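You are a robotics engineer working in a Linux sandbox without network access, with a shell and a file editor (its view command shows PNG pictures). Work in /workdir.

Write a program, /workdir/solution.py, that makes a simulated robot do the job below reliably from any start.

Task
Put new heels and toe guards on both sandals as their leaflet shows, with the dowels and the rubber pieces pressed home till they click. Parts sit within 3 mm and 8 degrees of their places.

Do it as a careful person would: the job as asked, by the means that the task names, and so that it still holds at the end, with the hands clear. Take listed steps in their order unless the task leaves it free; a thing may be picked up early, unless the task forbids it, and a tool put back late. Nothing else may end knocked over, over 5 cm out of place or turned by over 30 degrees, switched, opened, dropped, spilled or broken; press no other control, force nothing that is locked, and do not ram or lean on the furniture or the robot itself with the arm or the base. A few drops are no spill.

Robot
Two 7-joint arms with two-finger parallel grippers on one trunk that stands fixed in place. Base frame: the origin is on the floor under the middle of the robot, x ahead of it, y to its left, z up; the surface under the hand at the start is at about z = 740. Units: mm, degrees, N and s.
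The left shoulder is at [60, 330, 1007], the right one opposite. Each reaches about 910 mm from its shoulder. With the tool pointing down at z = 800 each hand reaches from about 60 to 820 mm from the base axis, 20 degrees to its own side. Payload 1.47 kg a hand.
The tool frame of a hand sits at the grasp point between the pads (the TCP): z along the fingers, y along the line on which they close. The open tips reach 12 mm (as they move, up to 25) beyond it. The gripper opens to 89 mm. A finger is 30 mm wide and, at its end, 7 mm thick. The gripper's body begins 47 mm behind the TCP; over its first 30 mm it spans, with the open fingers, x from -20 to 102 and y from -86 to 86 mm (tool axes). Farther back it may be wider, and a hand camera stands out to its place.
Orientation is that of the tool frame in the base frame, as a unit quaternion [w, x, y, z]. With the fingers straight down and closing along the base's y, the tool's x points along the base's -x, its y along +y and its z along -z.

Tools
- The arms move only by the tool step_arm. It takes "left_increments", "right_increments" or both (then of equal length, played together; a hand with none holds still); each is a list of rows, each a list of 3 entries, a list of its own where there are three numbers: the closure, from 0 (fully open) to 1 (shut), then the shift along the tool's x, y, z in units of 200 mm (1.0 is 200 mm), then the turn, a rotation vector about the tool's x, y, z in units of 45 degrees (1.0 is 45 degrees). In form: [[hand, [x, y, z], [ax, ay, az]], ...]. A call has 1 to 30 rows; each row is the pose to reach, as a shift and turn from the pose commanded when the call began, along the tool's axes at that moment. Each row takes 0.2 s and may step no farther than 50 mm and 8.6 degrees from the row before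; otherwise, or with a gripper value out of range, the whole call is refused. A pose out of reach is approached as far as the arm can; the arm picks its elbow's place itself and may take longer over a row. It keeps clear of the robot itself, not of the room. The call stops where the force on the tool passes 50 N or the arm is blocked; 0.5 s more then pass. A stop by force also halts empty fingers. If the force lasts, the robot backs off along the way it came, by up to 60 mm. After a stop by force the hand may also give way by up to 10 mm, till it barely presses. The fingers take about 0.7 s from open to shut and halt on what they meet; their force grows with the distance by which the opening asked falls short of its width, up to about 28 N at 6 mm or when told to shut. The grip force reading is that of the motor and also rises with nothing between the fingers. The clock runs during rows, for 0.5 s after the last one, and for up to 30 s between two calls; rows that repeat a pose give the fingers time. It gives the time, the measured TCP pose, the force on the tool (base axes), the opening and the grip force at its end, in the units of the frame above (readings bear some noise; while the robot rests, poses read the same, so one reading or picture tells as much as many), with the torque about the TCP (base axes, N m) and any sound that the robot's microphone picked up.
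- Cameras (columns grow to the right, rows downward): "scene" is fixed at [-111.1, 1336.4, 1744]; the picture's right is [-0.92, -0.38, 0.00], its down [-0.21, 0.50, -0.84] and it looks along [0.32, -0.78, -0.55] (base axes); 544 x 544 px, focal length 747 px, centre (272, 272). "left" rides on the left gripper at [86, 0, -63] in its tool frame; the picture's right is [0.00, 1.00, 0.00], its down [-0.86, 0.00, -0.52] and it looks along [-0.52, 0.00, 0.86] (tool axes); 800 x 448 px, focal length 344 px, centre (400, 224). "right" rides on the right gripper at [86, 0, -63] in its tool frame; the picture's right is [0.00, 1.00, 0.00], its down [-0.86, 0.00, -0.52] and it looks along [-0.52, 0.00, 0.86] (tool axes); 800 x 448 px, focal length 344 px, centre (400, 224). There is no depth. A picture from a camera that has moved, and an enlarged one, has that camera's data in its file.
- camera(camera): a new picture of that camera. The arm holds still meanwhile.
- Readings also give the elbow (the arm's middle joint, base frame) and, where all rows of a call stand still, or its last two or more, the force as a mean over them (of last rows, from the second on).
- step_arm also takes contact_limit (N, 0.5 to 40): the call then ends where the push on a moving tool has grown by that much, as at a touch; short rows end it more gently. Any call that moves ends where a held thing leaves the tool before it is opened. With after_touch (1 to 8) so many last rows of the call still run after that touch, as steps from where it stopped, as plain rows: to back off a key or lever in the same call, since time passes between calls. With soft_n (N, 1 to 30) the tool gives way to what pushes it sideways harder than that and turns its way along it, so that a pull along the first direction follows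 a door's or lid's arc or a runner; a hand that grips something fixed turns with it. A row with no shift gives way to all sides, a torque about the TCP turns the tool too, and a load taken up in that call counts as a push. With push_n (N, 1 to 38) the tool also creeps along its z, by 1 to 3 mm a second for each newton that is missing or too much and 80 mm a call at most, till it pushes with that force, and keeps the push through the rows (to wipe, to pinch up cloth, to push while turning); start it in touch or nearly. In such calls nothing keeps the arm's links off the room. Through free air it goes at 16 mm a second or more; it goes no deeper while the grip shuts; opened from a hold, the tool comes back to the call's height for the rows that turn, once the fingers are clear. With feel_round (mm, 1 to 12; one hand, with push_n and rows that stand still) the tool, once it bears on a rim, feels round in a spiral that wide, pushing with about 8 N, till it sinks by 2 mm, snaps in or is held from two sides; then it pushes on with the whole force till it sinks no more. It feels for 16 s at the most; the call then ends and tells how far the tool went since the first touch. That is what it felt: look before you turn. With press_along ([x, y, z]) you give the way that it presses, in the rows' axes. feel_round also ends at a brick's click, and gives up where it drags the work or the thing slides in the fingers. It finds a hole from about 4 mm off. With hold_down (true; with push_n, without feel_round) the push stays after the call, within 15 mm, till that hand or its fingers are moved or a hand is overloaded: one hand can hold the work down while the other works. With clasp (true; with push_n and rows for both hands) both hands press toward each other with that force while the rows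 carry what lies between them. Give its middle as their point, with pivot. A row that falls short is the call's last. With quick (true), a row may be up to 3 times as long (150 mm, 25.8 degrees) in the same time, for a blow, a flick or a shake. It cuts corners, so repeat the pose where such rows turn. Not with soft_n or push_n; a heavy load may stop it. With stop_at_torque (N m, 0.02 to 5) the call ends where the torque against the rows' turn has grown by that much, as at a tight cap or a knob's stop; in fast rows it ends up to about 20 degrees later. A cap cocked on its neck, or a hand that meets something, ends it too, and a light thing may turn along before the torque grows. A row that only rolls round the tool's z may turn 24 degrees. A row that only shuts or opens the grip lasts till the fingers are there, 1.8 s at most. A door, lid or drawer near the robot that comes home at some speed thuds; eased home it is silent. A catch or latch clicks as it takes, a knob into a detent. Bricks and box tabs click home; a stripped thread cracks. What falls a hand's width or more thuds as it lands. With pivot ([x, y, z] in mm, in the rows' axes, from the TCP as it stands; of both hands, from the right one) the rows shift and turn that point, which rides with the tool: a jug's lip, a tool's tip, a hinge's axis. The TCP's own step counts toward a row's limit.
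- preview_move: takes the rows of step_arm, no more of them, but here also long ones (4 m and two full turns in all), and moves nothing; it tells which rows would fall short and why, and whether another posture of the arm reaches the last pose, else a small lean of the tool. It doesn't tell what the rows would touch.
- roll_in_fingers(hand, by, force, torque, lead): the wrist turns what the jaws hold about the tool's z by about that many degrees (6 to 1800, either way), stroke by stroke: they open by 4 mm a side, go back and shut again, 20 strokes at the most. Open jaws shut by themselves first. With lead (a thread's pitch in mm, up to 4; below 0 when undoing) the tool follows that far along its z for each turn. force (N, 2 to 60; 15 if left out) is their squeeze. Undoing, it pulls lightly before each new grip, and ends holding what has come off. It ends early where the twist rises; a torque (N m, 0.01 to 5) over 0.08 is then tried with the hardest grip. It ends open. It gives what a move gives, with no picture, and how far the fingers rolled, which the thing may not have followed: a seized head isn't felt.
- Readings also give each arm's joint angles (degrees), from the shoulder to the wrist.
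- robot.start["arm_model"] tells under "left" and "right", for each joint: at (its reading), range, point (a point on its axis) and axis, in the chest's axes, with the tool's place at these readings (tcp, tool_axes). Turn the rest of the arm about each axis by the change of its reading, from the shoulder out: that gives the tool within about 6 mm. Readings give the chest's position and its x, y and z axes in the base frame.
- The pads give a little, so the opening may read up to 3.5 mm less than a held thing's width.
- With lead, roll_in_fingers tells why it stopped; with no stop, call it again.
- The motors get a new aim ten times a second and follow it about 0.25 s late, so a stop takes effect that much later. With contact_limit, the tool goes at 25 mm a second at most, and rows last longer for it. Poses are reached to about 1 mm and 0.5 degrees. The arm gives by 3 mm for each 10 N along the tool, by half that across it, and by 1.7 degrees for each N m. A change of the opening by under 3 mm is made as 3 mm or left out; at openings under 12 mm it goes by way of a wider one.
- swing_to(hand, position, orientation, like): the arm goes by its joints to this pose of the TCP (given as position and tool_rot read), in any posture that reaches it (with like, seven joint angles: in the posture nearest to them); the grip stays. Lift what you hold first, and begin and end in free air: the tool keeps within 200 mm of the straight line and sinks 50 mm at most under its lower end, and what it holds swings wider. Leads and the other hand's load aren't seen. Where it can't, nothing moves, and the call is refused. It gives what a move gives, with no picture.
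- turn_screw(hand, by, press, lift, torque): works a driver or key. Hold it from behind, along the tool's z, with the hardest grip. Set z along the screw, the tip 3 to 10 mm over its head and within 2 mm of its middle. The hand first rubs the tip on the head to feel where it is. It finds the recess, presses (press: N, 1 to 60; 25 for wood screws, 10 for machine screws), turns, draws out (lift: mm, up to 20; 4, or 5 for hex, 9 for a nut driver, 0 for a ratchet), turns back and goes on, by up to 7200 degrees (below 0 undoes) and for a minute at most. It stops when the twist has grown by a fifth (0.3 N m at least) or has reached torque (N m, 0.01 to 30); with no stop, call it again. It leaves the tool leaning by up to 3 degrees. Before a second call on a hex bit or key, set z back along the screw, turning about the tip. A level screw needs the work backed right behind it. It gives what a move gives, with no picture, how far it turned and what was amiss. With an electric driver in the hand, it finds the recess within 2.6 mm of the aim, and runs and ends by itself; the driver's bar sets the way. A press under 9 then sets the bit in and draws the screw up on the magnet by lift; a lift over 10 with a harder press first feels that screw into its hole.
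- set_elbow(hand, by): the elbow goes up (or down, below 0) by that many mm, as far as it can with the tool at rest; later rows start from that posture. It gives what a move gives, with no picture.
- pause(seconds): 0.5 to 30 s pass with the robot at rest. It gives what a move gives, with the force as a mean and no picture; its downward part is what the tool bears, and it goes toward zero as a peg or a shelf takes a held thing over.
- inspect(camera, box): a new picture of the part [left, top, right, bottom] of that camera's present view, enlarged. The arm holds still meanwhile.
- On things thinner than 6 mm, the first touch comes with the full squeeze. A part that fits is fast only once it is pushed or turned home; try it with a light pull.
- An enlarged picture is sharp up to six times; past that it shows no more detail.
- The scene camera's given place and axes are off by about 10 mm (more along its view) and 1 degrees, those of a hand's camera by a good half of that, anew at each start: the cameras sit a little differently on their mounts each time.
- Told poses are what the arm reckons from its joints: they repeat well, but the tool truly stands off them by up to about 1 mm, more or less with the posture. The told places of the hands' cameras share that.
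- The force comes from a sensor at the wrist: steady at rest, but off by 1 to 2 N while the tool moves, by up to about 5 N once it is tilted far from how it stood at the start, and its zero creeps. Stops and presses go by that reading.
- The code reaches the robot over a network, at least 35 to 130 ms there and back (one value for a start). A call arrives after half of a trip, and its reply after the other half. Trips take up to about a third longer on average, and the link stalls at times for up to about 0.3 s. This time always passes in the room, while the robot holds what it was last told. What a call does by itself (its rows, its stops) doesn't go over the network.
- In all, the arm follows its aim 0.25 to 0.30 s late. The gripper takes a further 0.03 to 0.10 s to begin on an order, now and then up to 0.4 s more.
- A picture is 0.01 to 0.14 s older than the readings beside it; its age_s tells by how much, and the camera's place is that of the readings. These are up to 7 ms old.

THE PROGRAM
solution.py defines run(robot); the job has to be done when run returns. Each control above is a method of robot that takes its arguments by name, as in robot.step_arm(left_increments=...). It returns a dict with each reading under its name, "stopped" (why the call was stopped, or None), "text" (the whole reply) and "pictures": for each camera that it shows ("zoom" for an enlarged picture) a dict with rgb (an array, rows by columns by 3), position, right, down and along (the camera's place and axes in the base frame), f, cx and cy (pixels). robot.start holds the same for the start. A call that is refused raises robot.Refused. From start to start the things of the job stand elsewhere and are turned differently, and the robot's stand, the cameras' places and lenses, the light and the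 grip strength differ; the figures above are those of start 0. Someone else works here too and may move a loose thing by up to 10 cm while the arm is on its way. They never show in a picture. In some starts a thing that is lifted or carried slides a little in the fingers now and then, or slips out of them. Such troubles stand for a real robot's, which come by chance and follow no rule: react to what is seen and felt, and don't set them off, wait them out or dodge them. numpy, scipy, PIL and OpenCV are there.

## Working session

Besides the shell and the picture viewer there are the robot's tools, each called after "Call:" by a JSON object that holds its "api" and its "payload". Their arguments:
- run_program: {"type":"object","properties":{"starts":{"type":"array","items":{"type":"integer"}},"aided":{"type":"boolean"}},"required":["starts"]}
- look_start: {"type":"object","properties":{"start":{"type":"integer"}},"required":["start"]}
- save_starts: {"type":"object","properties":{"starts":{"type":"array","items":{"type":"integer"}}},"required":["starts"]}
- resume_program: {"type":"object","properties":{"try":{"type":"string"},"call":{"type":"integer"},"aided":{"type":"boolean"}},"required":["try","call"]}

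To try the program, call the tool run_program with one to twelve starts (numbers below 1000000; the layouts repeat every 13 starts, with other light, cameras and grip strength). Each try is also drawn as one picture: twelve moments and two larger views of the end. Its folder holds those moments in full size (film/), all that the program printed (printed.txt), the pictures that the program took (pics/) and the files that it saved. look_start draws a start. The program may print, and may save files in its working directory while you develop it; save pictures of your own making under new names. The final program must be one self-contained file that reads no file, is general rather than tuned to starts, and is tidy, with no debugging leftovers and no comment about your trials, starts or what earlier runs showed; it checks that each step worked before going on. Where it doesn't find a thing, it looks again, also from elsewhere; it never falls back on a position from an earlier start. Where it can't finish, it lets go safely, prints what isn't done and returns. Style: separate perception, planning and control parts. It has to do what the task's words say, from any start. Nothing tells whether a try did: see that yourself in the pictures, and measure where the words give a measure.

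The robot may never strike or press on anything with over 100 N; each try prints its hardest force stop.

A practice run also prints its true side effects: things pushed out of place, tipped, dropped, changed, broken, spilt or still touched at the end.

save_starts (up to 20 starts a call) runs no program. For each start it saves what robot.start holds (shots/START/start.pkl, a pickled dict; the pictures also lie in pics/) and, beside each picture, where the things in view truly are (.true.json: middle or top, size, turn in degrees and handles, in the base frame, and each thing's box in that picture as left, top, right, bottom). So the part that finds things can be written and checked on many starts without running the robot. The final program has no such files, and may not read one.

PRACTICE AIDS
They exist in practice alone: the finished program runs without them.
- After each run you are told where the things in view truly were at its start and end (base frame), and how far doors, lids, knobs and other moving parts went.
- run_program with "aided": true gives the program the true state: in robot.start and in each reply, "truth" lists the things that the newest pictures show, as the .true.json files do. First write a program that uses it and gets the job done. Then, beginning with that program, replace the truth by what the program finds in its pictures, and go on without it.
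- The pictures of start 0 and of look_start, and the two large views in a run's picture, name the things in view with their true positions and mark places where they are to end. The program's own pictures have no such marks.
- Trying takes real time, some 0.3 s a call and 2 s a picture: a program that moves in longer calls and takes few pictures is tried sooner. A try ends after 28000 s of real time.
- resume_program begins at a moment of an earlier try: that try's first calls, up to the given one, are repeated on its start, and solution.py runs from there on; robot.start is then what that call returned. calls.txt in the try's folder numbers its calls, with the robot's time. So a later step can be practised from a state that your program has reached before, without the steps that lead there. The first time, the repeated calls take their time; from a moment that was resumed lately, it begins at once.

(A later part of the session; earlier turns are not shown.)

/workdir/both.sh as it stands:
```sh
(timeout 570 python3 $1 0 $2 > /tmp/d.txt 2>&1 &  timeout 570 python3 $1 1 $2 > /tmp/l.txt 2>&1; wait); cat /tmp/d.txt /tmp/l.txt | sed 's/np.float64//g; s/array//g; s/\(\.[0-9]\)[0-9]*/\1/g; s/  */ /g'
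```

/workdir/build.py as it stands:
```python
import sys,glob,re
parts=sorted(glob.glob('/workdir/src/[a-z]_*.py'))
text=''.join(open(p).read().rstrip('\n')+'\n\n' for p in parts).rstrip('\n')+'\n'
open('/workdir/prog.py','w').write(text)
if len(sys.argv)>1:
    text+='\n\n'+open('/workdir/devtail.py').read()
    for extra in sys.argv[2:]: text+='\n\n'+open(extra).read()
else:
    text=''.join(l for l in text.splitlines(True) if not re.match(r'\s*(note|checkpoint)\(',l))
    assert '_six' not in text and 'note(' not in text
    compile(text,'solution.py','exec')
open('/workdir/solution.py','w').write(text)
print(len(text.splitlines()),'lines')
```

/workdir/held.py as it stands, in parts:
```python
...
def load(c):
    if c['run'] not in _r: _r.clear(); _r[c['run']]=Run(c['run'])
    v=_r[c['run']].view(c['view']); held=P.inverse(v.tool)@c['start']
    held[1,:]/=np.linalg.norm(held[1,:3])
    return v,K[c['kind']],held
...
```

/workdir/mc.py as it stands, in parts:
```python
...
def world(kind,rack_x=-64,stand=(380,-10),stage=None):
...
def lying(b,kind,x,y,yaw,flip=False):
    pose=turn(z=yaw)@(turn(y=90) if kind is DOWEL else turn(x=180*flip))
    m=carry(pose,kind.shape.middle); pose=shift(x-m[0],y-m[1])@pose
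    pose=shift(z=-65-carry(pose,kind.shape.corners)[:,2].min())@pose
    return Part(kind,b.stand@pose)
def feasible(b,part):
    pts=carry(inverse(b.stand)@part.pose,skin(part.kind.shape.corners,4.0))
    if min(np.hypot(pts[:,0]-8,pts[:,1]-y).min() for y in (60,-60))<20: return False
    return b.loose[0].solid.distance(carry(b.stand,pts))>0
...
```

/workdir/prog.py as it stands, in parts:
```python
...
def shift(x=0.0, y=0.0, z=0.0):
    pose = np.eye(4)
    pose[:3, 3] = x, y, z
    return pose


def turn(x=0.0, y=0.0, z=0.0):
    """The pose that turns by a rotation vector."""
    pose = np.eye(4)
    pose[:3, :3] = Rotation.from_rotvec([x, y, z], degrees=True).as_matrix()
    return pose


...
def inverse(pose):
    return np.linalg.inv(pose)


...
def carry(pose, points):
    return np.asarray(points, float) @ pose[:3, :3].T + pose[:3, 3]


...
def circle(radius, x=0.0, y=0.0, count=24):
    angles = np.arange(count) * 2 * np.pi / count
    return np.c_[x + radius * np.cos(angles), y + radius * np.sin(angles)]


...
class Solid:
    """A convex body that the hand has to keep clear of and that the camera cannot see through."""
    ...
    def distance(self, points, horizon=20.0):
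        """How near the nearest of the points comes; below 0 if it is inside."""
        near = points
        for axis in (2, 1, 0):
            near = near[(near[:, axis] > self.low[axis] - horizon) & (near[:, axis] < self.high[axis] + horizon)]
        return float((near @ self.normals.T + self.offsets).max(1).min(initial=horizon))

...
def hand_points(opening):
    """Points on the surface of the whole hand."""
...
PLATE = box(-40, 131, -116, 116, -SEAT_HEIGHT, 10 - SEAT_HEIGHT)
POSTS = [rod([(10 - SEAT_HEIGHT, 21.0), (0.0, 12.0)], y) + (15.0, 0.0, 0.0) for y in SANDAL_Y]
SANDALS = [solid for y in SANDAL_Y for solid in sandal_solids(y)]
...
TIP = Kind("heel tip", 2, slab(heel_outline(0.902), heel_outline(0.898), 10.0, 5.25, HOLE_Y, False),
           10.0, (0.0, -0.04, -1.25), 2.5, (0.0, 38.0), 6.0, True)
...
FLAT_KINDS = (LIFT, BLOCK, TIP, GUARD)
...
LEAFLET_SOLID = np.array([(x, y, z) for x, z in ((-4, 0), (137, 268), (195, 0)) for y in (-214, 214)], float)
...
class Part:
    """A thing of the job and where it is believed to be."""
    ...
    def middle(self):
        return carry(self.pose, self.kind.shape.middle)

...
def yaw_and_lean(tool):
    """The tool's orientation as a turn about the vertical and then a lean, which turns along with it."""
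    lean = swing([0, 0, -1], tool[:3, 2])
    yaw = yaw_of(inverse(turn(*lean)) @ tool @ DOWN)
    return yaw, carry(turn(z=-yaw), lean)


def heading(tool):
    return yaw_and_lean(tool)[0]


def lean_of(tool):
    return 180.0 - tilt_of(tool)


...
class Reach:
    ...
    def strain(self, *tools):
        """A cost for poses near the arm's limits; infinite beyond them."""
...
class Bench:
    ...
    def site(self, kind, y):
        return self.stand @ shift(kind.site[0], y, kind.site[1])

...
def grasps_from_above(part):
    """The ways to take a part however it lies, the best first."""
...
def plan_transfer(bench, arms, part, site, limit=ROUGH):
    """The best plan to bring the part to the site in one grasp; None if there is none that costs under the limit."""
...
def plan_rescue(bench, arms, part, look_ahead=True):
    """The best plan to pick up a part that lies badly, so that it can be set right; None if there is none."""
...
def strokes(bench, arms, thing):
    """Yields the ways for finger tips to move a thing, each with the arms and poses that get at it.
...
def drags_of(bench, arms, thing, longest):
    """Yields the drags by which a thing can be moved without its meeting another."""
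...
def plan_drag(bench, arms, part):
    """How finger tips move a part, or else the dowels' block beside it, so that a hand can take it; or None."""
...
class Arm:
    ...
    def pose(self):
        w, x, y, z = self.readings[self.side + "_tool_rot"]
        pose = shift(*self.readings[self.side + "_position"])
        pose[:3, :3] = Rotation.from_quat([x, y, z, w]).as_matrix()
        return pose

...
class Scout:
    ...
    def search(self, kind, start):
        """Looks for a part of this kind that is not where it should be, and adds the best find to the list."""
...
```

```bash
cd /workdir && cat mc.py; cat mc4.py mc6.py | head -60
```

```text
import sys,pickle,types,time,numpy as np
sys.path.insert(0,'/workdir')
import prog as P
from prog import *
P.note=lambda *a:None
np.set_printoptions(precision=1,suppress=True,linewidth=200)
def world(kind,rack_x=-64,stand=(380,-10),stage=None):
    st=pickle.load(open('/workdir/shots/3/start.pkl','rb'))
    robot=types.SimpleNamespace(start=st)
    crew=Crew(robot)
    b=Bench(shift(*stand,815)); b.tape=290
    b.leaflet=b.stand@shift(215,0,-75)
    k=[i for i,s in enumerate(STEPS) if s[0] is kind][-1] if stage is None else stage
    b.fitted=[Part(kk,b.site(kk,y)) for kk,y in STEPS[:k]]
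    b.loose=[Part(RACK,b.stand@shift(rack_x,20,-75)@turn(z=90))]
    return b,crew.arms
def lying(b,kind,x,y,yaw,flip=False):
    pose=turn(z=yaw)@(turn(y=90) if kind is DOWEL else turn(x=180*flip))
    m=carry(pose,kind.shape.middle); pose=shift(x-m[0],y-m[1])@pose
    pose=shift(z=-65-carry(pose,kind.shape.corners)[:,2].min())@pose
    return Part(kind,b.stand@pose)
def feasible(b,part):
    pts=carry(inverse(b.stand)@part.pose,skin(part.kind.shape.corners,4.0))
    if min(np.hypot(pts[:,0]-8,pts[:,1]-y).min() for y in (60,-60))<20: return False
    return b.loose[0].solid.distance(carry(b.stand,pts))>0
def samples(kind,n,seed=0):
    rng=np.random.default_rng(seed); out=[]
    while len(out)<n:
        rack=rng.uniform(-150,-63); b,arms=world(kind,rack)
        x,y=rng.normal(-10,45),rng.normal(0,60)
        if not(-38<x<128 and abs(y)<112): continue
        part=lying(b,kind,x,y,rng.uniform(0,360),rng.uniform()<.5)
        if feasible(b,part): b.loose.append(part); out.append((b,arms,part))
    return out
def desc(b,part):
    m=carry(inverse(b.stand),part.middle); a=azimuth(part.pose[:3,2 if part.kind is DOWEL else 0])
    return 'x %4.0f y %4.0f yaw %4.0f rack %4.0f'%(m[0],m[1],a%180 if part.kind is DOWEL else a,b.loose[0].pose[0,3]-b.stand[0,3])
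if __name__=='__main__':
    kind={k.name.split()[-1]:k for k in (DOWEL,)+FLAT_KINDS}[sys.argv[1]]
    ok=0;S=samples(kind,int(sys.argv[2]))
    for b,arms,part in S:
        t=time.time(); plan=plan_rescue(b,arms,part); ok+=plan is not None
        print(desc(b,part),None if plan is None else (round(plan.cost,1),yaw_and_lean(part.pose@inverse(plan.held))),'%.0fs'%(time.time()-t),flush=True)
    print(ok,len(S))
import mc,sys,re
from mc import *
src=open('src/c_planning.py').read()
f=src[src.index('def grasps_from_above'):src.index('def way_in')]
exec(f.replace('range(-35, 36, 7)','range(-56, 57, 7)'),vars(P))
def clamps(kind):
    c=[(shift(z=28)@turn(x=s),56.0,2.0) for s in (90,-90)]
    c+=[(shift(z=28+along)@turn(z=yaw),10.0,0.1*abs(15-abs(along))) for along in (-22,22,-15,15,-8,8,0) for yaw in range(0,360,15)]
    return c
P.clamps=clamps
kind=DOWEL
ok=0;S=samples(kind,30)[int(sys.argv[1])::2]
for b,arms,part in S:
    t=time.time(); solids=b.solids(but=part); G=P.grasps_from_above(part); best=None
    surf=carry(part.pose,skin(kind.shape.corners,3.0))
    for skew in (0,15,-15,30,-30,45,-45,55,-55):
        for g in G:
            if g.width>20 and skew: continue
            tool=part.pose@inverse(g.held); tip=carry(tool,(0,0,24))
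            ax=part.pose[:3,2]; piv=part.middle+ax*np.clip(np.dot(tip-part.middle,ax),-28,28)
            tool=shift(*piv)@turn(z=skew)@shift(*-piv)@tool
            loc=carry(inverse(tool),surf); loc=loc[abs(loc[:,0])<17]
            if not len(loc): continue
            opening=2*abs(loc[:,1]).max()+7
            if opening>80 or min(a.reach.strain(tool) for a in arms)==np.inf: continue
            if b.clearance(tool,opening,solids)>.6 and b.clearance(tool,g.width,solids)>.6 and b.clearance(shift(z=3)@tool,opening,solids)>2.5:
                best=(skew,round(opening),round(g.cost,1),yaw_and_lean(tool)); break
        if best: break
    ok+=best is not None
    print(desc(b,part),best,len(G),'%.0fs'%(time.time()-t),flush=True)
print(ok,len(S))
from mc import *
R=[(-26,10,36,-118,480),(40,-9,159,-81,380),(-16,10,88,-81,380),(-1,6,85,-144,380),(-19,-1,102,-84,380),(-1,-7,86,-94,430),(1,122,101,-94,430),(23,7,64,-100,380),(-28,4,37,-100,380),(29,-13,72,-100,380),(-4,-49,50,-105,380),(-33,-31,159,-105,380),(21,-5,97,-105,530),(-34,-5,15,-105,530),(-23,-19,104,-64,380),(-7,8,60,-64,380)]
for x,y,yaw,rack,sx in R[int(sys.argv[1])::2]:
    out=[]
    for stage in (0,3):
        b,arms=world(DOWEL,rack,(sx,-10),stage); part=lying(b,DOWEL,x,y,yaw); b.loose.append(part)
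        t=time.time(); plan=plan_rescue(b,arms,part); d=None if plan else plan_drag(b,arms,part)
        out.append('grasp %.1f w %.0f'%(plan.cost,plan.width) if plan else ('drag',d.thing.kind.name,round(d.cost,1),d.arm.side,yaw_and_lean(d.tool),d.way) if d else None)
    print(desc(b,part),*out,'%.0fs'%(time.time()-t),flush=True)
```

```bash
cd /workdir && cat > mc9.py <<'EOF'
from mc import *
def on_table(b,kind,x,y,yaw,flip=False):
    p=lying(b,kind,x,y,yaw,flip)
    if -40<x<131 and abs(y)<116: return p
    return Part(kind,shift(z=-10)@p.pose)
if __name__=='__main__':
    b,arms=world(TIP,-63); b.leaflet=shift(625.4,64.5,740)@turn(z=1.7)
    part=on_table(b,TIP,223,-112,91); b.loose.append(part)
    print(part.middle, 'leaflet dist',Solid(carry(b.leaflet,LEAFLET_SOLID)).distance(part.surface))
    t=time.time(); print('transfer',plan_transfer(b,arms,part,b.site(TIP,-60)),'rescue',plan_rescue(b,arms,part),time.time()-t)
    print([(s.direction.round(1).tolist()[:2],len(s.touches)) for s in strokes(b,arms,part)],time.time()-t)
    print([(d.way.round()[:2].tolist(),round(lean_of(d.tool))) for d in drags_of(b,arms,part,72)],flush=True)
    solids=b.solids(but=part); rows=[]
    for g in grasps_from_above(part):
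        tool=part.pose@inverse(g.held); pts=carry(tool,hand_points(round(g.width+9)))
        d=[s.distance(pts) for s in solids]; rows.append((min(d),int(np.argmin(d)),round(g.width),round(heading(tool)),yaw_and_lean(tool)[1].round().tolist(),min(a.reach.strain(tool) for a in arms)))
    rows.sort(key=lambda r:-r[0]); print(len(rows)); [print(r) for r in rows[:8]]
EOF
python3 mc9.py
```

```text
[ 603. -122.  745.] leaflet dist 0.5341828694753303
transfer None rescue None 3.6034345626831055
[([-0.0, 1.0], 64), ([-0.5, 0.9], 24), ([-0.9, 0.5], 0), ([-1.0, -0.0], 0), ([-0.9, -0.5], 0), ([-0.5, -0.9], 4), ([0.0, -1.0], 0), ([0.5, -0.9], 0), ([0.9, -0.5], 0), ([1.0, 0.0], 22), ([0.9, 0.5], 112), ([0.5, 0.9], 150)] 16.37823724746704
[([-0.0, 12.0], 36), ([-0.0, 24.0], 36), ([-1.0, 36.0], 36), ([-1.0, 48.0], 48), ([-6.0, 10.0], 12), ([-12.0, 21.0], 48), ([-19.0, 31.0], 48), ([-25.0, 41.0], 48), ([-31.0, 51.0], 48), ([12.0, 0.0], 24), ([24.0, 0.0], 24), ([36.0, 1.0], 24), ([48.0, 1.0], 36), ([10.0, 6.0], 12), ([21.0, 12.0], 12), ([31.0, 19.0], 12), ([41.0, 25.0], 36), ([6.0, 10.0], 12), ([12.0, 21.0], 12), ([17.0, 31.0], 12), ([23.0, 42.0], 36), ([29.0, 52.0], 48), ([35.0, 63.0], 48)]
2022
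(-2.88025222853463, 9, 58, 141, [0.0, 0.0, 0.0], 0.0)
(-3.449240821218382, 8, 50, 1, [-0.0, 14.0, 0.0], np.float64(0.7507705027413437))
(-3.811472228534626, 9, 58, 141, [0.0, 0.0, 0.0], 0.0)
(-3.8984903349526974, 9, 58, 141, [-0.0, -7.0, 0.0], 0.0)
(-3.9556587790070807, 9, 58, 141, [-0.0, -14.0, 0.0], 0.0)
(-3.9675914336099254, 9, 58, 141, [-0.0, -14.0, 0.0], 0.0)
(-4.282255118978469, 8, 58, 141, [0.0, 0.0, 0.0], 0.0)
(-4.6592342363447585, 9, 58, 141, [-0.0, -7.0, 0.0], 0.0)
```

```bash
cd /workdir && ls runs | sed 's/_start.*//' | sort | uniq -c | awk '{printf "%s:%s ",$2,$1}'; echo; cat ex/forced2.py | head -40; python3 - <<'EOF'
import glob,re,ast,numpy as np
ST={0:(380,-10),3:(380,-10),5:(380,-10),8:(380,-10),9:(380,-10),12:(380,-10),1:(480,-10),2:(480,-10),4:(380,40),11:(380,40),6:(380,-110),7:(430,40),10:(530,-60)}
for f in sorted(glob.glob('runs/0*/trace.txt')):
    run,s=re.match(r'runs/(\d+)_start(\d+)',f).groups(); st=np.array(ST[int(s)%13])
    L=open(f).read().split('\n'); out=[]
    for i,l in enumerate(L):
        if l.startswith('TROUBLE Slipped'):
            prev=[x for x in L[:i] if x.startswith('   #') and ' F [' in x][-1]
            pos=np.array(ast.literal_eval(re.search(r'\[[^]]*\]',prev).group()))
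            kind=[x for x in L[:i] if x.startswith('PLAN')]
            kind=' '.join(kind[-1].split()[1:3]) if kind else '?'
            ex=None
            for x in L[i+1:]:
                if x.startswith(('PLAN','TROUBLE')): break
                m=re.match(r'EXAMINE (.*?) \[.*?\] (\[.*?\]) tilt (\S+) (\S+)',x)
                if m and float(m[4])>.55 and (ex is None or float(m[4])>ex[2]): ex=(np.array(ast.literal_eval(m[2])),float(m[3]),float(m[4]))
            out.append('%s(%d,%d,%d)>%s'%(kind.replace('heel ','').replace('toe ','').split()[0],*(pos[:2]-st),pos[2]-740,'?' if ex is None else '(%d,%d,t%d)'%(*(ex[0][:2]-st),ex[1])))
    if out and run not in('035','036','034','033','032','031','030','029'): print(run,s,*out)
EOF
```

```text
002:1 003:1 004:1 005:1 006:1 007:1 008:1 009:1 010:2 011:8 012:1 013:1 014:1 015:6 016:1 017:3 018:10 019:5 020:1 021:6 022:4 023:12 024:6 025:6 026:12 027:12 028:12 029:1 030:1 031:8 032:8 033:1 034:2 035:8 036:6 037:12 039:1 040:1 041:1 042:12 043:12 
# the whole job, with drops made on purpose to exercise the recovery
_line_up = Job.line_up
_DROPS = {}
def _dropping(self, arm, spin, y):
    kind = arm.load.kind; rng = _DROPS["rng"]
    key = (kind.name, y)
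    if key not in _DROPS:
        _DROPS[key] = 1
        if rng.uniform() < (0.2 if kind is DOWEL else 0.7):
            tool = self.bench.site(kind, y) @ spin @ inverse(arm.load.pose)
            back = turn(z=heading(tool))[:3, 0] * (15.0 if kind is DOWEL else 45.0)
            z = tool[2, 3] + 5 + (76 if kind is DOWEL else kind.entry + 25)
            top = raised_to(arm.aim, z); end = raised_to(shift(*back) @ tool, z)
            path = arm._path(arm.aim, top, 40.0) + [top] + arm._path(top, end, 40.0) + [end] * 12
            k = int(rng.integers(1, 11))
            rows = [[arm.closure if i < k else 1 - min(arm.opening + 20, 88) / 88.8, (place_of(inverse(arm.aim) @ p) / 200).tolist(),
                     (rotation_vector(inverse(arm.aim) @ p) / 45).tolist()] for i, p in enumerate(path[:k + 3])]
            arm.ask_opening(arm.opening + 20)
            arm._order(arm.robot.step_arm, **{arm.side + "_increments": rows}); arm.aim = path[k + 2]
            note("DROP", kind.name, k, _six(arm.pose)[:3])
            raise Slipped(place_of(arm.pose))
    return _line_up(self, arm, spin, y)
Job.line_up = _dropping
_examine = Scout.examine
def _ex(self, kind, point):
    r = _examine(self, kind, point)
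    note("  TRUE", [(t["centre"], t["tilt"]) for t in self.robot.truth or [] if t["name"] == kind.name and np.linalg.norm(np.array(t["centre"]) - point) < 40])
    return r
Scout.examine = _ex
def experiment(robot):
    _DROPS["rng"] = np.random.default_rng(int(robot.start["left_position"][0] * 10 + robot.start["right_position"][1]) + 7)
    _run(robot)
022 0 lift(-14,218,151)>(-7,215,t0) lift(-74,186,174)>(-87,210,t0) block(19,90,181)>(-113,261,t95) tip(72,-128,175)>(186,-189,t0) guard(71,-38,177)>(52,-40,t23)
022 1 dowel(-37,24,206)>(-50,31,t90) lift(-18,98,172)>(-44,158,t180) block(-5,109,181)>(122,262,t169) tip(5,-27,174)>(182,-196,t0) guard(114,-34,179)>(17,-27,t95) guard(108,73,179)>(110,65,t9)
022 10 dowel(-102,-15,205)>? dowel(-96,10,200)>? lift(-19,84,173)>? block(23,179,172)>(16,168,t0) block(153,153,182)>(166,143,t0) tip(111,-212,153)>(88,-199,t180) tip(130,-165,172)>(113,-172,t180) guard(-8,-193,165)>(-103,-131,t19)
022 7 dowel(-88,-81,191)>(-62,-107,t89) dowel(-98,20,203)>? dowel(-89,57,205)>(-69,155,t89) lift(-74,50,172)>(-95,60,t0) block(55,91,184)>? tip(43,-45,173)>(0,-3,t92) guard(94,-33,177)>?
023 10 dowel(-2,80,205)>(-37,32,t0)
023 16 lift(0,-59,138)>? guard(11,-206,51)>(11,-205,t180)
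023 21 block(67,203,183)>(66,201,t0)
025 11 dowel(-29,-17,205)>(-40,43,t34) lift(-108,235,171)>(-114,253,t0) lift(-88,170,173)>(-101,205,t0) block(14,114,182)>(89,149,t169) tip(86,-179,175)>(51,-195,t180) guard(-99,-153,177)>(-122,-126,t48) guard(-126,-167,175)>(-111,-150,t0)
025 2 dowel(-55,33,205)>(-164,-63,t90) lift(-2,12,171)>(-85,-10,t180) lift(-75,135,259)>? tip(-30,-169,176)>(-17,-168,t0) guard(46,-207,181)>(45,-187,t180)
025 3 dowel(0,-37,205)>(-7,7,t90) lift(0,176,172)>(1,186,t0) lift(-93,152,172)>(-126,208,t0) block(182,207,183)>(171,240,t0) tip(163,-143,175)>(25,-229,t0) tip(22,186,173)>(4,183,t90)
025 5 lift(-82,166,172)>(-96,192,t0) lift(-22,163,171)>(-24,166,t0) block(32,125,180)>? block(194,184,181)>(185,129,t0) tip(16,-122,175)>(29,-153,t180) guard(-107,-120,175)>(-103,-130,t180) guard(86,-57,176)>(-63,-47,t90)
025 6 lift(-69,162,173)>(-73,163,t0) block(-1,14,184)>(-18,-2,t180) block(-4,158,179)>(-6,161,t0) tip(148,-180,176)>(162,-199,t180) tip(28,-112,175)>(73,-166,t0) guard(115,18,176)>(41,-68,t34)
025 8 dowel(-65,-13,206)>? lift(-61,136,172)>(-75,142,t0) lift(-67,135,172)>(-71,142,t0) lift(-47,93,172)>(-97,138,t0) block(53,182,182)>(56,190,t0) tip(190,-146,172)>? guard(174,-87,174)>(171,-133,t0)
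027 202 lift(0,-51,168)>(-45,98,t18) lift(-51,133,172)>(20,178,t180)
027 205 dowel(0,-58,206)>(-37,-10,t0) block(24,178,66)>(25,180,t0) tip(53,-129,174)>(90,107,t98)
042 501 lift(-85,86,172)>(-101,159,t180)
042 504 lift(-41,126,173)>(-62,139,t0)
042 507 lift(-4,215,48)>(-9,214,t0)
042 517 lift(-63,183,172)>(-85,253,t0)
```

```bash
cd /workdir && nproc && cat > mc10.py <<'EOF'
from mc9 import *
def cases(kind,n,seed=1):
    rng=np.random.default_rng(seed); out=[]
    while len(out)<n:
        stand=[(380,-10),(380,-10),(480,-10),(430,40)][rng.integers(4)]
        b,arms=world(kind,rng.uniform(-140,-63),stand); b.leaflet=b.stand@shift(rng.uniform(225,290),rng.uniform(-40,80),-75)
        x,y=rng.uniform(-60,270),rng.uniform(-160,160)
        part=on_table(b,kind,x,y,rng.uniform(0,360),rng.uniform()<.5)
        pts=carry(inverse(b.stand),part.surface); plate=Solid(carry(b.stand,PLATE))
        if part.middle[2]<750 and plate.distance(part.surface)<0: continue
        if not feasible(b,part): continue
        d=Solid(carry(b.leaflet,LEAFLET_SOLID)).distance(part.surface)
        if d<0:
            if d<-15: continue
            part.pose=shift(1.13*d)@part.pose
        b.loose.append(part); out.append((b,arms,part))
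    return out
if __name__=='__main__':
    kind={k.name.split()[-1]:k for k in FLAT_KINDS}[sys.argv[2]]
    for i,(b,arms,part) in enumerate(cases(kind,140)):
        if i%2!=int(sys.argv[1]): continue
        t=time.time(); p=plan_rescue(b,arms,part,False); d=None if p else plan_drag(b,arms,part)
        m=carry(inverse(b.stand),part.middle)
        print(i,round(m[0]),round(m[1]),'G' if p else 'D' if d else 'X',round(time.time()-t),flush=True)
EOF
cat > map.py <<'EOF'
import sys,cv2,numpy as np
from prog import *
im=np.full((720,760,3),255,np.uint8); px=lambda x,y:(int(2*(x+80)),int(2*(180-y)))
for s in SANDALS+[PLATE]+POSTS: cv2.polylines(im,[cv2.convexHull(np.int32([px(*p[:2]) for p in s]))],True,(150,150,150),1)
c={'G':(0,170,0),'D':(255,120,0),'X':(0,0,255),'E':(255,0,255)}; n={}
for f in sys.argv[1:]:
    for l in open(f):
        w=l.split()
        if len(w)>3 and w[3] in c: cv2.circle(im,px(float(w[1]),float(w[2])),6,c[w[3]],-1); n[w[3]]=n.get(w[3],0)+1; w[3]=='X' and cv2.putText(im,w[0],px(float(w[1])+3,float(w[2])),0,.4,(0,0,0))
print(n); cv2.imwrite('/tmp/map.png',im)
EOF
bash both.sh mc10.py tip >/dev/null; python3 map.py /tmp/d.txt /tmp/l.txt; cat /tmp/d.txt /tmp/l.txt > /tmp/tip0.txt
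```

```text
2
{'X': 38, 'G': 10}
```

View /tmp/map.png

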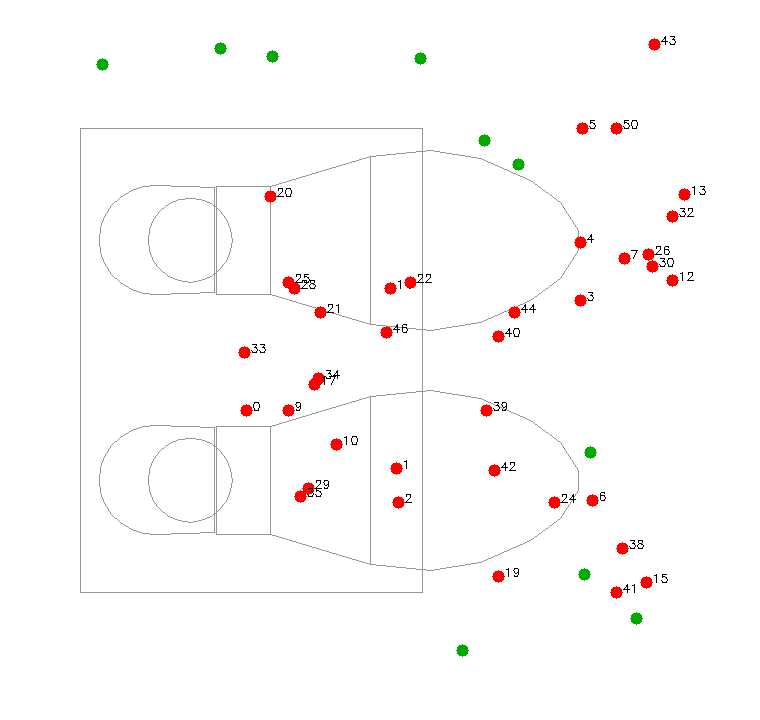

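```bash
cd /workdir && python3 - <<'EOF'
import cv2,numpy as np,json,glob
fs=sorted(glob.glob('runs/043_start606/pics/*_right.png'),key=lambda f:int(f.split('/')[-1].split('_')[0]))
fs=[f for f in fs if int(f.split('/')[-1].split('_')[0])>200]
print([f.split('/')[-1][:3] for f in fs])
ims=[]
for f in fs[3:21]:
    im=cv2.imread(f); d=json.load(open(f[:-3]+'json'))
    im=cv2.resize(im,(480,269)); cv2.putText(im,f.split('/')[-1][:3]+' '+str(np.round(d['position']).astype(int).tolist()),(4,16),0,.5,(0,255,0),1); ims.append(im)
cv2.imwrite('/tmp/s606.png',np.vstack([np.hstack(ims[i:i+3]) for i in range(0,18,3)]))
EOF
```

```text
['257', '266', '280', '283', '294', '296', '300', '302', '310', '312', '315', '319', '330', '333', '336', '339', '348', '350', '353', '356', '363', '370', '377', '390', '392', '399', '418', '421', '429', '444']
```

View /tmp/s606.png

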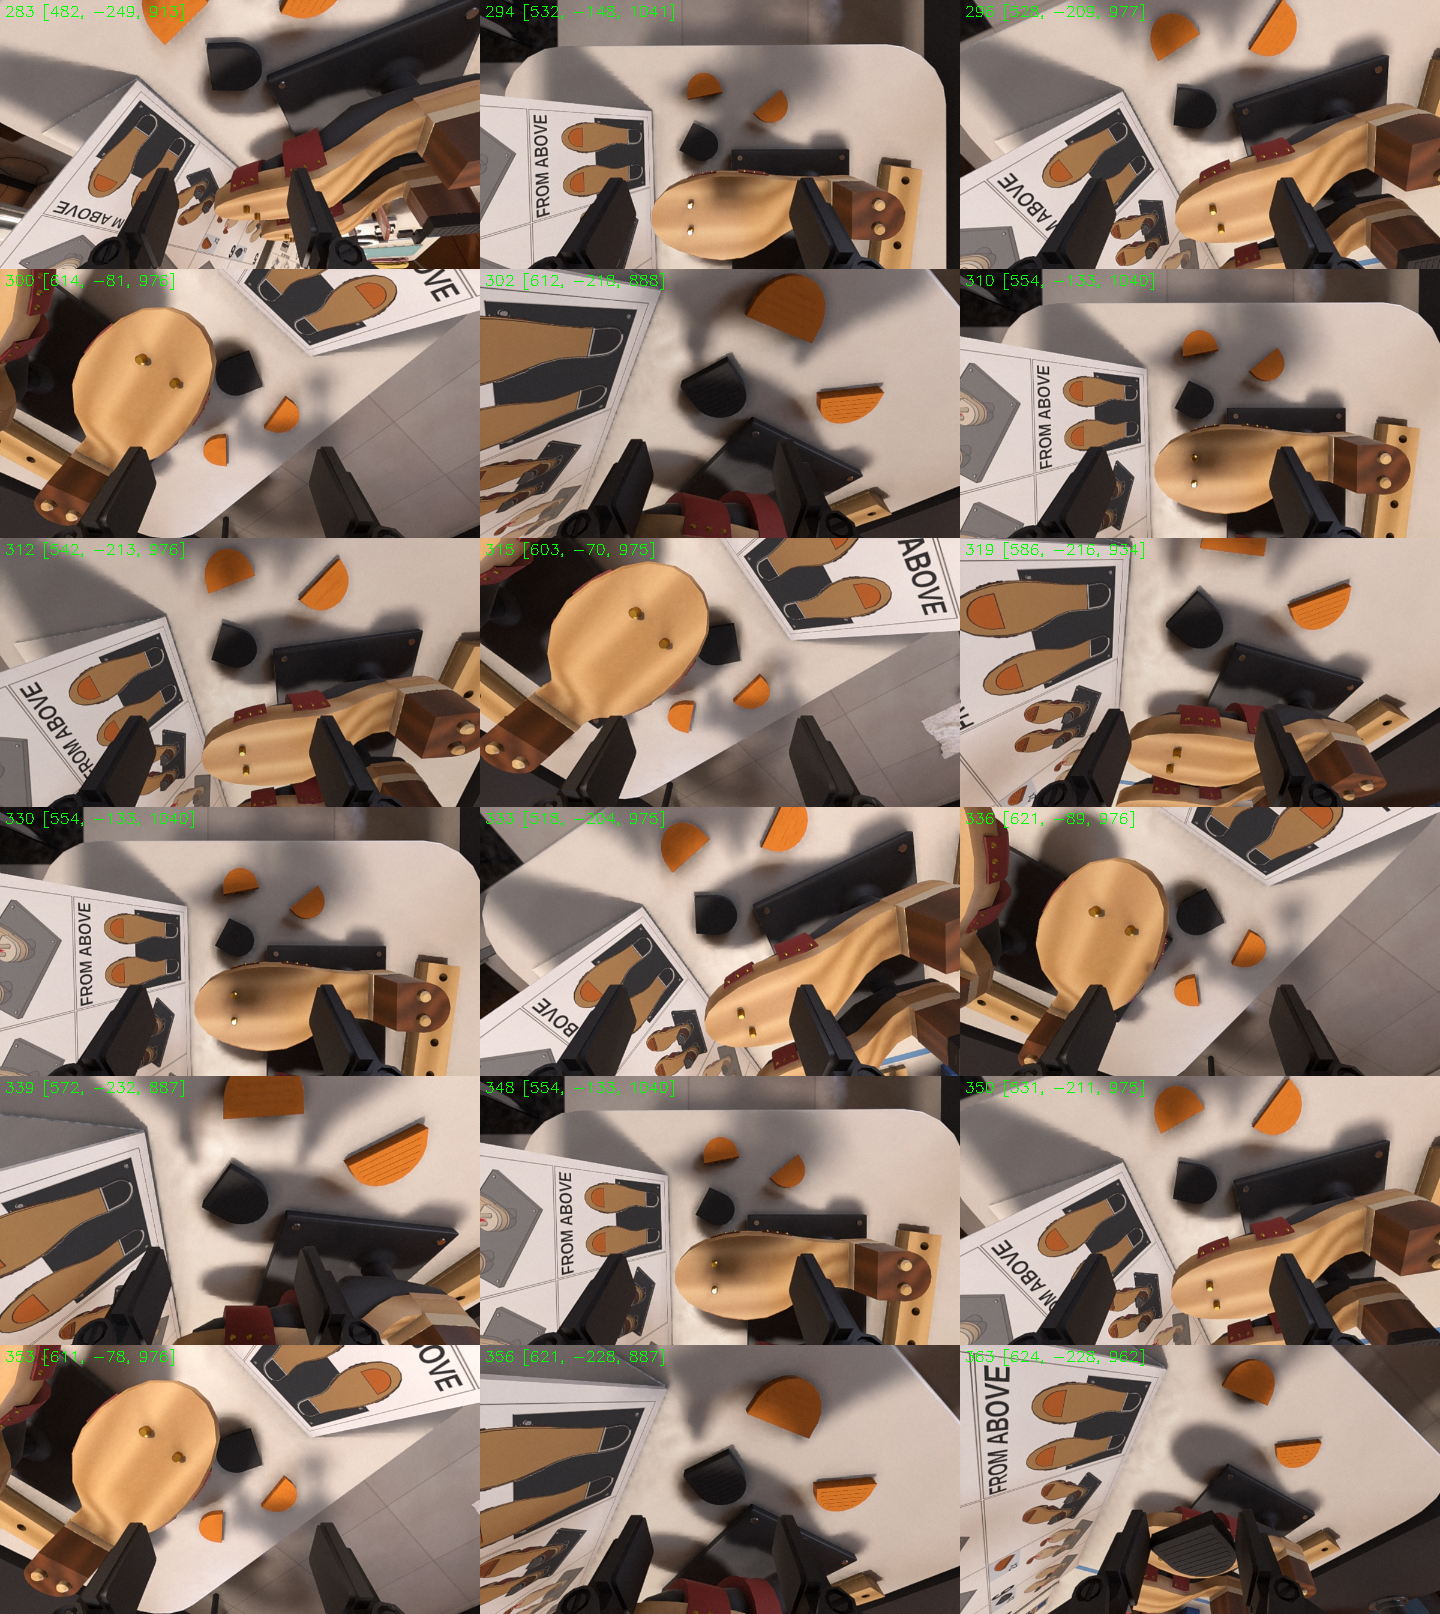

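```bash
cd /workdir && python3 build.py dev
```

```text
2581 lines
```

Call:
{"api": "run_program", "payload": {"starts": [606,601,612,613,614,615]}}

```text
start 606: the program ran to its end; ended at 804 s after 456 calls; force stops 0; side effects: none; picture: runs/044_start606/film.png
truly, at the start (base frame, mm): heel lift middle [297.0, 138.0, 744.0], turned 92.0 degrees; heel block middle [447.0, 193.0, 755.0], turned 112.0 degrees; heel lift middle [327.0, 247.0, 744.0], turned -177.0 degrees; heel block middle [546.0, 137.0, 755.0], turned 129.0 degrees; dowel middle [288.0, 52.0, 773.0], turned -97.0 degrees; dowel middle [283.0, 7.0, 773.0], turned -97.0 degrees; heel tip middle [627.0, -229.0, 745.0], turned 98.0 degrees; toe guard middle [448.0, -182.0, 745.0], turned 40.0 degrees; dowel middle [277.0, -38.0, 773.0], turned -97.0 degrees; dowel middle [271.0, -82.0, 773.0], turned -97.0 degrees; heel tip middle [532.0, -148.0, 745.0], turned -117.0 degrees; toe guard middle [551.0, -219.0, 745.0], turned -169.0 degrees; dowel block middle [280.0, -15.0, 751.0], turned -97.0 degrees; phone middle [410.0, 350.0, 779.0], turned -90.0 degrees; sandal leaflet middle [718.0, 31.0, 873.0], turned -89.0 degrees; foam cover middle [480.0, 315.0, 766.0], turned -90.0 degrees
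truly, at the end (base frame, mm): heel lift middle [378.0, 49.0, 819.0], turned -90.0 degrees; heel block middle [379.0, 50.0, 838.0], turned -90.0 degrees; heel lift middle [378.0, -69.0, 819.0], turned -90.0 degrees; heel block middle [378.0, -70.0, 838.0], turned -91.0 degrees; dowel middle [380.0, -81.0, 831.0], turned -90.0 degrees; dowel middle [380.0, -59.0, 831.0], turned -137.0 degrees; heel tip middle [379.0, 50.0, 859.0], turned -90.0 degrees; toe guard middle [559.0, -70.0, 858.0], turned -90.0 degrees; dowel middle [380.0, 39.0, 831.0], turned -90.0 degrees; dowel middle [380.0, 61.0, 831.0], turned -90.0 degrees; heel tip middle [379.0, -70.0, 859.0], turned -90.0 degrees; toe guard middle [560.0, 50.0, 858.0], turned -90.0 degrees; dowel block middle [280.0, -15.0, 751.0], turned -97.0 degrees; phone middle [410.0, 350.0, 779.0], turned -90.0 degrees; sandal leaflet middle [718.0, 31.0, 873.0], turned -89.0 degrees; upper pole middle [550.0, 305.0, 781.0], turned -90.0 degrees
dowel on the right sandal: it left the fingers
All parts are on.
calls 456 real 690

start 601: the program ran to its end; ended at 819 s after 445 calls; force stops 0; side effects: none; picture: runs/044_start601/film.png
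truly, at the start (base frame, mm): heel lift middle [255.0, 199.0, 744.0], turned -8.0 degrees; heel block middle [482.0, 148.0, 755.0], turned 5.0 degrees; heel lift middle [379.0, 177.0, 744.0], turned -39.0 degrees; heel block middle [563.0, 202.0, 755.0], turned -173.0 degrees; dowel middle [318.0, 78.0, 773.0], turned -91.0 degrees; dowel middle [317.0, 33.0, 773.0], turned -91.0 degrees; heel tip middle [405.0, -239.0, 745.0], turned -154.0 degrees; toe guard middle [236.0, -128.0, 745.0], turned -98.0 degrees; dowel middle [316.0, -12.0, 773.0], turned -91.0 degrees; dowel middle [315.0, -57.0, 773.0], turned -91.0 degrees; heel tip middle [587.0, -197.0, 745.0], turned 40.0 degrees; toe guard middle [497.0, -188.0, 745.0], turned -83.0 degrees; foam cover middle [480.0, 315.0, 766.0], turned -90.0 degrees; phone middle [410.0, 350.0, 779.0], turned -90.0 degrees; upper pole middle [550.0, 305.0, 781.0], turned -90.0 degrees; microphone middle [480.0, 395.0, 786.0], turned -90.0 degrees
truly, at the end (base frame, mm): heel lift middle [379.0, -70.0, 819.0], turned -90.0 degrees; heel block middle [379.0, -71.0, 838.0], turned -90.0 degrees; heel lift middle [378.0, 49.0, 819.0], turned -90.0 degrees; heel block middle [379.0, 50.0, 838.0], turned -91.0 degrees; dowel middle [380.0, -81.0, 831.0], turned -120.0 degrees; dowel middle [380.0, -59.0, 831.0], turned -180.0 degrees; heel tip middle [379.0, 50.0, 859.0], turned -90.0 degrees; toe guard middle [559.0, -70.0, 858.0], turned -90.0 degrees; dowel middle [380.0, 39.0, 831.0], turned -90.0 degrees; dowel middle [380.0, 61.0, 831.0], turned -135.0 degrees; heel tip middle [379.0, -70.0, 859.0], turned -90.0 degrees; toe guard middle [560.0, 50.0, 858.0], turned -90.0 degrees; foam cover middle [480.0, 315.0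, 766.0], turned -90.0 degrees; phone middle [410.0, 350.0, 779.0], turned -90.0 degrees; upper pole middle [550.0, 305.0, 781.0], turned -90.0 degrees; microphone middle [480.0, 395.0, 786.0], turned -90.0 degrees
heel lift on the left sandal: it left the fingers
heel lift on the right sandal: it left the fingers
All parts are on.
calls 445 real 683

start 612: the program ran to its end; ended at 640 s after 380 calls; force stops 0; side effects: none; picture: runs/044_start612/film.png
truly, at the start (base frame, mm): heel lift middle [409.0, 156.0, 744.0], turned -111.0 degrees; heel block middle [502.0, 147.0, 755.0], turned -82.0 degrees; heel lift middle [414.0, 245.0, 744.0], turned 16.0 degrees; heel block middle [649.0, 149.0, 755.0], turned 63.0 degrees; dowel middle [379.0, 59.0, 773.0], turned -104.0 degrees; dowel middle [368.0, 15.0, 773.0], turned -104.0 degrees; heel tip middle [541.0, -199.0, 745.0], turned -105.0 degrees; toe guard middle [427.0, -142.0, 745.0], turned -93.0 degrees; dowel middle [357.0, -28.0, 773.0], turned -104.0 degrees; dowel middle [346.0, -72.0, 773.0], turned -104.0 degrees; heel tip middle [662.0, -207.0, 745.0], turned 156.0 degrees; toe guard middle [462.0, -232.0, 745.0], turned 85.0 degrees; phone middle [510.0, 350.0, 779.0], turned -90.0 degrees; battery pack middle [400.0, 350.0, 751.0], turned -90.0 degrees; foam cover middle [580.0, 315.0, 766.0], turned -90.0 degrees; microphone middle [580.0, 395.0, 786.0], turned -90.0 degrees
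truly, at the end (base frame, mm): heel lift middle [478.0, 50.0, 819.0], turned -90.0 degrees; heel block middle [479.0, 49.0, 838.0], turned -90.0 degrees; heel lift middle [478.0, -70.0, 819.0], turned -90.0 degrees; heel block middle [479.0, -70.0, 838.0], turned -90.0 degrees; dowel middle [480.0, -81.0, 831.0], turned -90.0 degrees; dowel middle [480.0, -59.0, 831.0], turned -90.0 degrees; heel tip middle [479.0, 50.0, 859.0], turned -90.0 degrees; toe guard middle [659.0, -70.0, 858.0], turned -90.0 degrees; dowel middle [480.0, 39.0, 831.0], turned -90.0 degrees; dowel middle [480.0, 61.0, 831.0], turned -90.0 degrees; heel tip middle [479.0, -70.0, 859.0], turned -90.0 degrees; toe guard middle [660.0, 50.0, 858.0], turned -90.0 degrees; phone middle [510.0, 350.0, 779.0], turned -90.0 degrees; battery pack middle [400.0, 350.0, 751.0], turned -90.0 degrees; foam cover middle [580.0, 315.0, 766.0], turned -90.0 degrees; microphone middle [580.0, 395.0, 786.0], turned -90.0 degrees
All parts are on.
calls 380 real 562

start 613: the program ran to its end; ended at 687 s after 405 calls; force stops 0; side effects: none; picture: runs/044_start613/film.png
truly, at the start (base frame, mm): heel lift middle [379.0, 217.0, 744.0], turned 148.0 degrees; heel block middle [592.0, 195.0, 755.0], turned 135.0 degrees; heel lift middle [433.0, 131.0, 744.0], turned -78.0 degrees; heel block middle [682.0, 188.0, 755.0], turned -150.0 degrees; dowel middle [339.0, 90.0, 773.0], turned -88.0 degrees; dowel middle [340.0, 45.0, 773.0], turned -88.0 degrees; heel tip middle [694.0, -233.0, 745.0], turned -1.0 degrees; toe guard middle [525.0, -217.0, 745.0], turned 176.0 degrees; dowel middle [342.0, 0.0, 773.0], turned -88.0 degrees; dowel middle [343.0, -45.0, 773.0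], turned -88.0 degrees; heel tip middle [449.0, -179.0, 745.0], turned 147.0 degrees; toe guard middle [598.0, -209.0, 745.0], turned -123.0 degrees; dowel block middle [341.0, 22.0, 751.0], turned -88.0 degrees; battery pack middle [400.0, 350.0, 751.0], turned -90.0 degrees; phone middle [510.0, 350.0, 779.0], turned -90.0 degrees; foam cover middle [580.0, 315.0, 766.0], turned -90.0 degrees
truly, at the end (base frame, mm): heel lift middle [479.0, -70.0, 819.0], turned -90.0 degrees; heel block middle [478.0, 50.0, 838.0], turned -89.0 degrees; heel lift middle [478.0, 51.0, 819.0], turned -90.0 degrees; heel block middle [479.0, -70.0, 838.0], turned -90.0 degrees; dowel middle [480.0, -81.0, 831.0], turned -90.0 degrees; dowel middle [480.0, -59.0, 831.0], turned -90.0 degrees; heel tip middle [479.0, -70.0, 859.0], turned -90.0 degrees; toe guard middle [659.0, -70.0, 858.0], turned -90.0 degrees; dowel middle [480.0, 39.0, 831.0], turned -90.0 degrees; dowel middle [480.0, 61.0, 831.0], turned -69.0 degrees; heel tip middle [479.0, 50.0, 859.0], turned -90.0 degrees; toe guard middle [660.0, 50.0, 858.0], turned -89.0 degrees; dowel block middle [341.0, 22.0, 751.0], turned -88.0 degrees; battery pack middle [400.0, 350.0, 751.0], turned -90.0 degrees; phone middle [510.0, 350.0, 779.0], turned -90.0 degrees; foam cover middle [580.0, 315.0, 766.0], turned -90.0 degrees
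heel lift on the right sandal: the fingers shut to 42.9 mm, not to 53.2
heel tip on the right sandal: it left the fingers
All parts are on.
calls 405 real 568

start 614: the program ran to its end; ended at 2979 s after 1152 calls; force stops 0; side effects: rl muff was pushed out of place; picture: runs/044_start614/film.png
truly, at the start (base frame, mm): heel lift middle [255.0, 199.0, 744.0], turned -8.0 degrees; heel block middle [482.0, 148.0, 755.0], turned 5.0 degrees; heel lift middle [379.0, 177.0, 744.0], turned -39.0 degrees; heel block middle [563.0, 202.0, 755.0], turned -173.0 degrees; dowel middle [318.0, 78.0, 773.0], turned -91.0 degrees; dowel middle [317.0, 33.0, 773.0], turned -91.0 degrees; heel tip middle [405.0, -239.0, 745.0], turned -154.0 degrees; toe guard middle [236.0, -128.0, 745.0], turned -98.0 degrees; dowel middle [316.0, -12.0, 773.0], turned -91.0 degrees; dowel middle [315.0, -57.0, 773.0], turned -91.0 degrees; heel tip middle [587.0, -197.0, 745.0], turned 40.0 degrees; toe guard middle [497.0, -188.0, 745.0], turned -83.0 degrees; phone middle [410.0, 350.0, 779.0], turned -90.0 degrees; foam cover middle [480.0, 315.0, 766.0], turned -90.0 degrees; microphone middle [480.0, 395.0, 786.0], turned -90.0 degrees; upper pole middle [550.0, 305.0, 781.0], turned -90.0 degrees
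truly, at the end (base frame, mm): heel lift middle [378.0, 49.0, 819.0], turned -90.0 degrees; heel block middle [482.0, 148.0, 755.0], turned 5.0 degrees; heel lift middle [444.0, 364.0, 752.0], turned 71.0 degrees; heel block middle [379.0, 50.0, 838.0], turned -90.0 degrees; dowel middle [381.0, -81.0, 831.0], turned -120.0 degrees; dowel middle [381.0, -59.0, 831.0], turned -166.0 degrees; heel tip middle [379.0, 50.0, 859.0], turned -90.0 degrees; toe guard middle [559.0, -70.0, 858.0], turned -90.0 degrees; heel tip middle [587.0, -197.0, 745.0], turned 40.0 degrees; toe guard middle [560.0, 50.0, 858.0], turned -90.0 degrees; phone middle [410.0, 350.0, 779.0], turned -90.0 degrees; foam cover middle [484.0, 328.0, 766.0], turned -125.0 degrees; microphone middle [480.0, 395.0, 786.0], turned -90.0 degrees; upper pole middle [550.0, 305.0, 781.0], turned -90.0 degrees; dowel block middle [316.0, 10.0, 751.0], turned -91.0 degrees; ring light parts board middle [480.0, 350.0, 752.0], turned -90.0 degrees
heel lift on the left sandal: it left the fingers
heel lift on the left sandal: it left the fingers
heel lift on the left sandal: the fingers shut to 41.9 mm, not to 53.2
heel lift on the right sandal: no heel lift is to be seen where a hand can take it
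heel lift on the right sandal: no heel lift is to be seen where a hand can take it
heel lift on the right sandal: no heel lift is to be seen where a hand can take it
heel lift on the right sandal: no heel lift is to be seen where a hand can take it
heel lift on the right sandal: no heel lift is to be seen where a hand can take it
heel lift on the right sandal: no heel lift is to be seen where a hand can take it
Not done: heel lift on the right sandal, heel block on the right sandal, heel tip on the right sandal
calls 1152 real 2843

start 615: the program ran to its end; ended at 619 s after 382 calls; force stops 0; side effects: none; picture: runs/044_start615/film.png
truly, at the start (base frame, mm): heel lift middle [293.0, 190.0, 744.0], turned -168.0 degrees; heel block middle [314.0, 276.0, 755.0], turned -95.0 degrees; heel lift middle [392.0, 253.0, 744.0], turned -90.0 degrees; heel block middle [493.0, 219.0, 755.0], turned -14.0 degrees; dowel middle [294.0, 97.0, 773.0], turned -86.0 degrees; dowel middle [298.0, 52.0, 773.0], turned -86.0 degrees; heel tip middle [381.0, -164.0, 745.0], turned 6.0 degrees; toe guard middle [276.0, -119.0, 745.0], turned -1.0 degrees; dowel middle [301.0, 7.0, 773.0], turned -86.0 degrees; dowel middle [305.0, -38.0, 773.0], turned -86.0 degrees; heel tip middle [469.0, -132.0, 745.0], turned 152.0 degrees; toe guard middle [378.0, -94.0, 745.0], turned 44.0 degrees; phone middle [410.0, 400.0, 779.0], turned -90.0 degrees; foam cover middle [480.0, 365.0, 766.0], turned -90.0 degrees; upper pole middle [550.0, 355.0, 781.0], turned -90.0 degrees; microphone middle [480.0, 445.0, 786.0], turned -90.0 degrees
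truly, at the end (base frame, mm): heel lift middle [378.0, 100.0, 819.0], turned -90.0 degrees; heel block middle [379.0, 100.0, 838.0], turned -90.0 degrees; heel lift middle [378.0, -20.0, 819.0], turned -90.0 degrees; heel block middle [378.0, -20.0, 838.0], turned -90.0 degrees; dowel middle [380.0, -31.0, 831.0], turned -90.0 degrees; dowel middle [380.0, -9.0, 831.0], turned -90.0 degrees; heel tip middle [379.0, 100.0, 859.0], turned -90.0 degrees; toe guard middle [560.0, 100.0, 858.0], turned -90.0 degrees; dowel middle [380.0, 89.0, 831.0], turned -90.0 degrees; dowel middle [380.0, 111.0, 831.0], turned -90.0 degrees; heel tip middle [379.0, -20.0, 859.0], turned -90.0 degrees; toe guard middle [559.0, -20.0, 858.0], turned -90.0 degrees; phone middle [410.0, 400.0, 779.0], turned -90.0 degrees; foam cover middle [480.0, 365.0, 766.0], turned -90.0 degrees; upper pole middle [550.0, 355.0, 781.0], turned -90.0 degrees; microphone middle [480.0, 445.0, 786.0], turned -90.0 degrees
All parts are on.
calls 382 real 546
```

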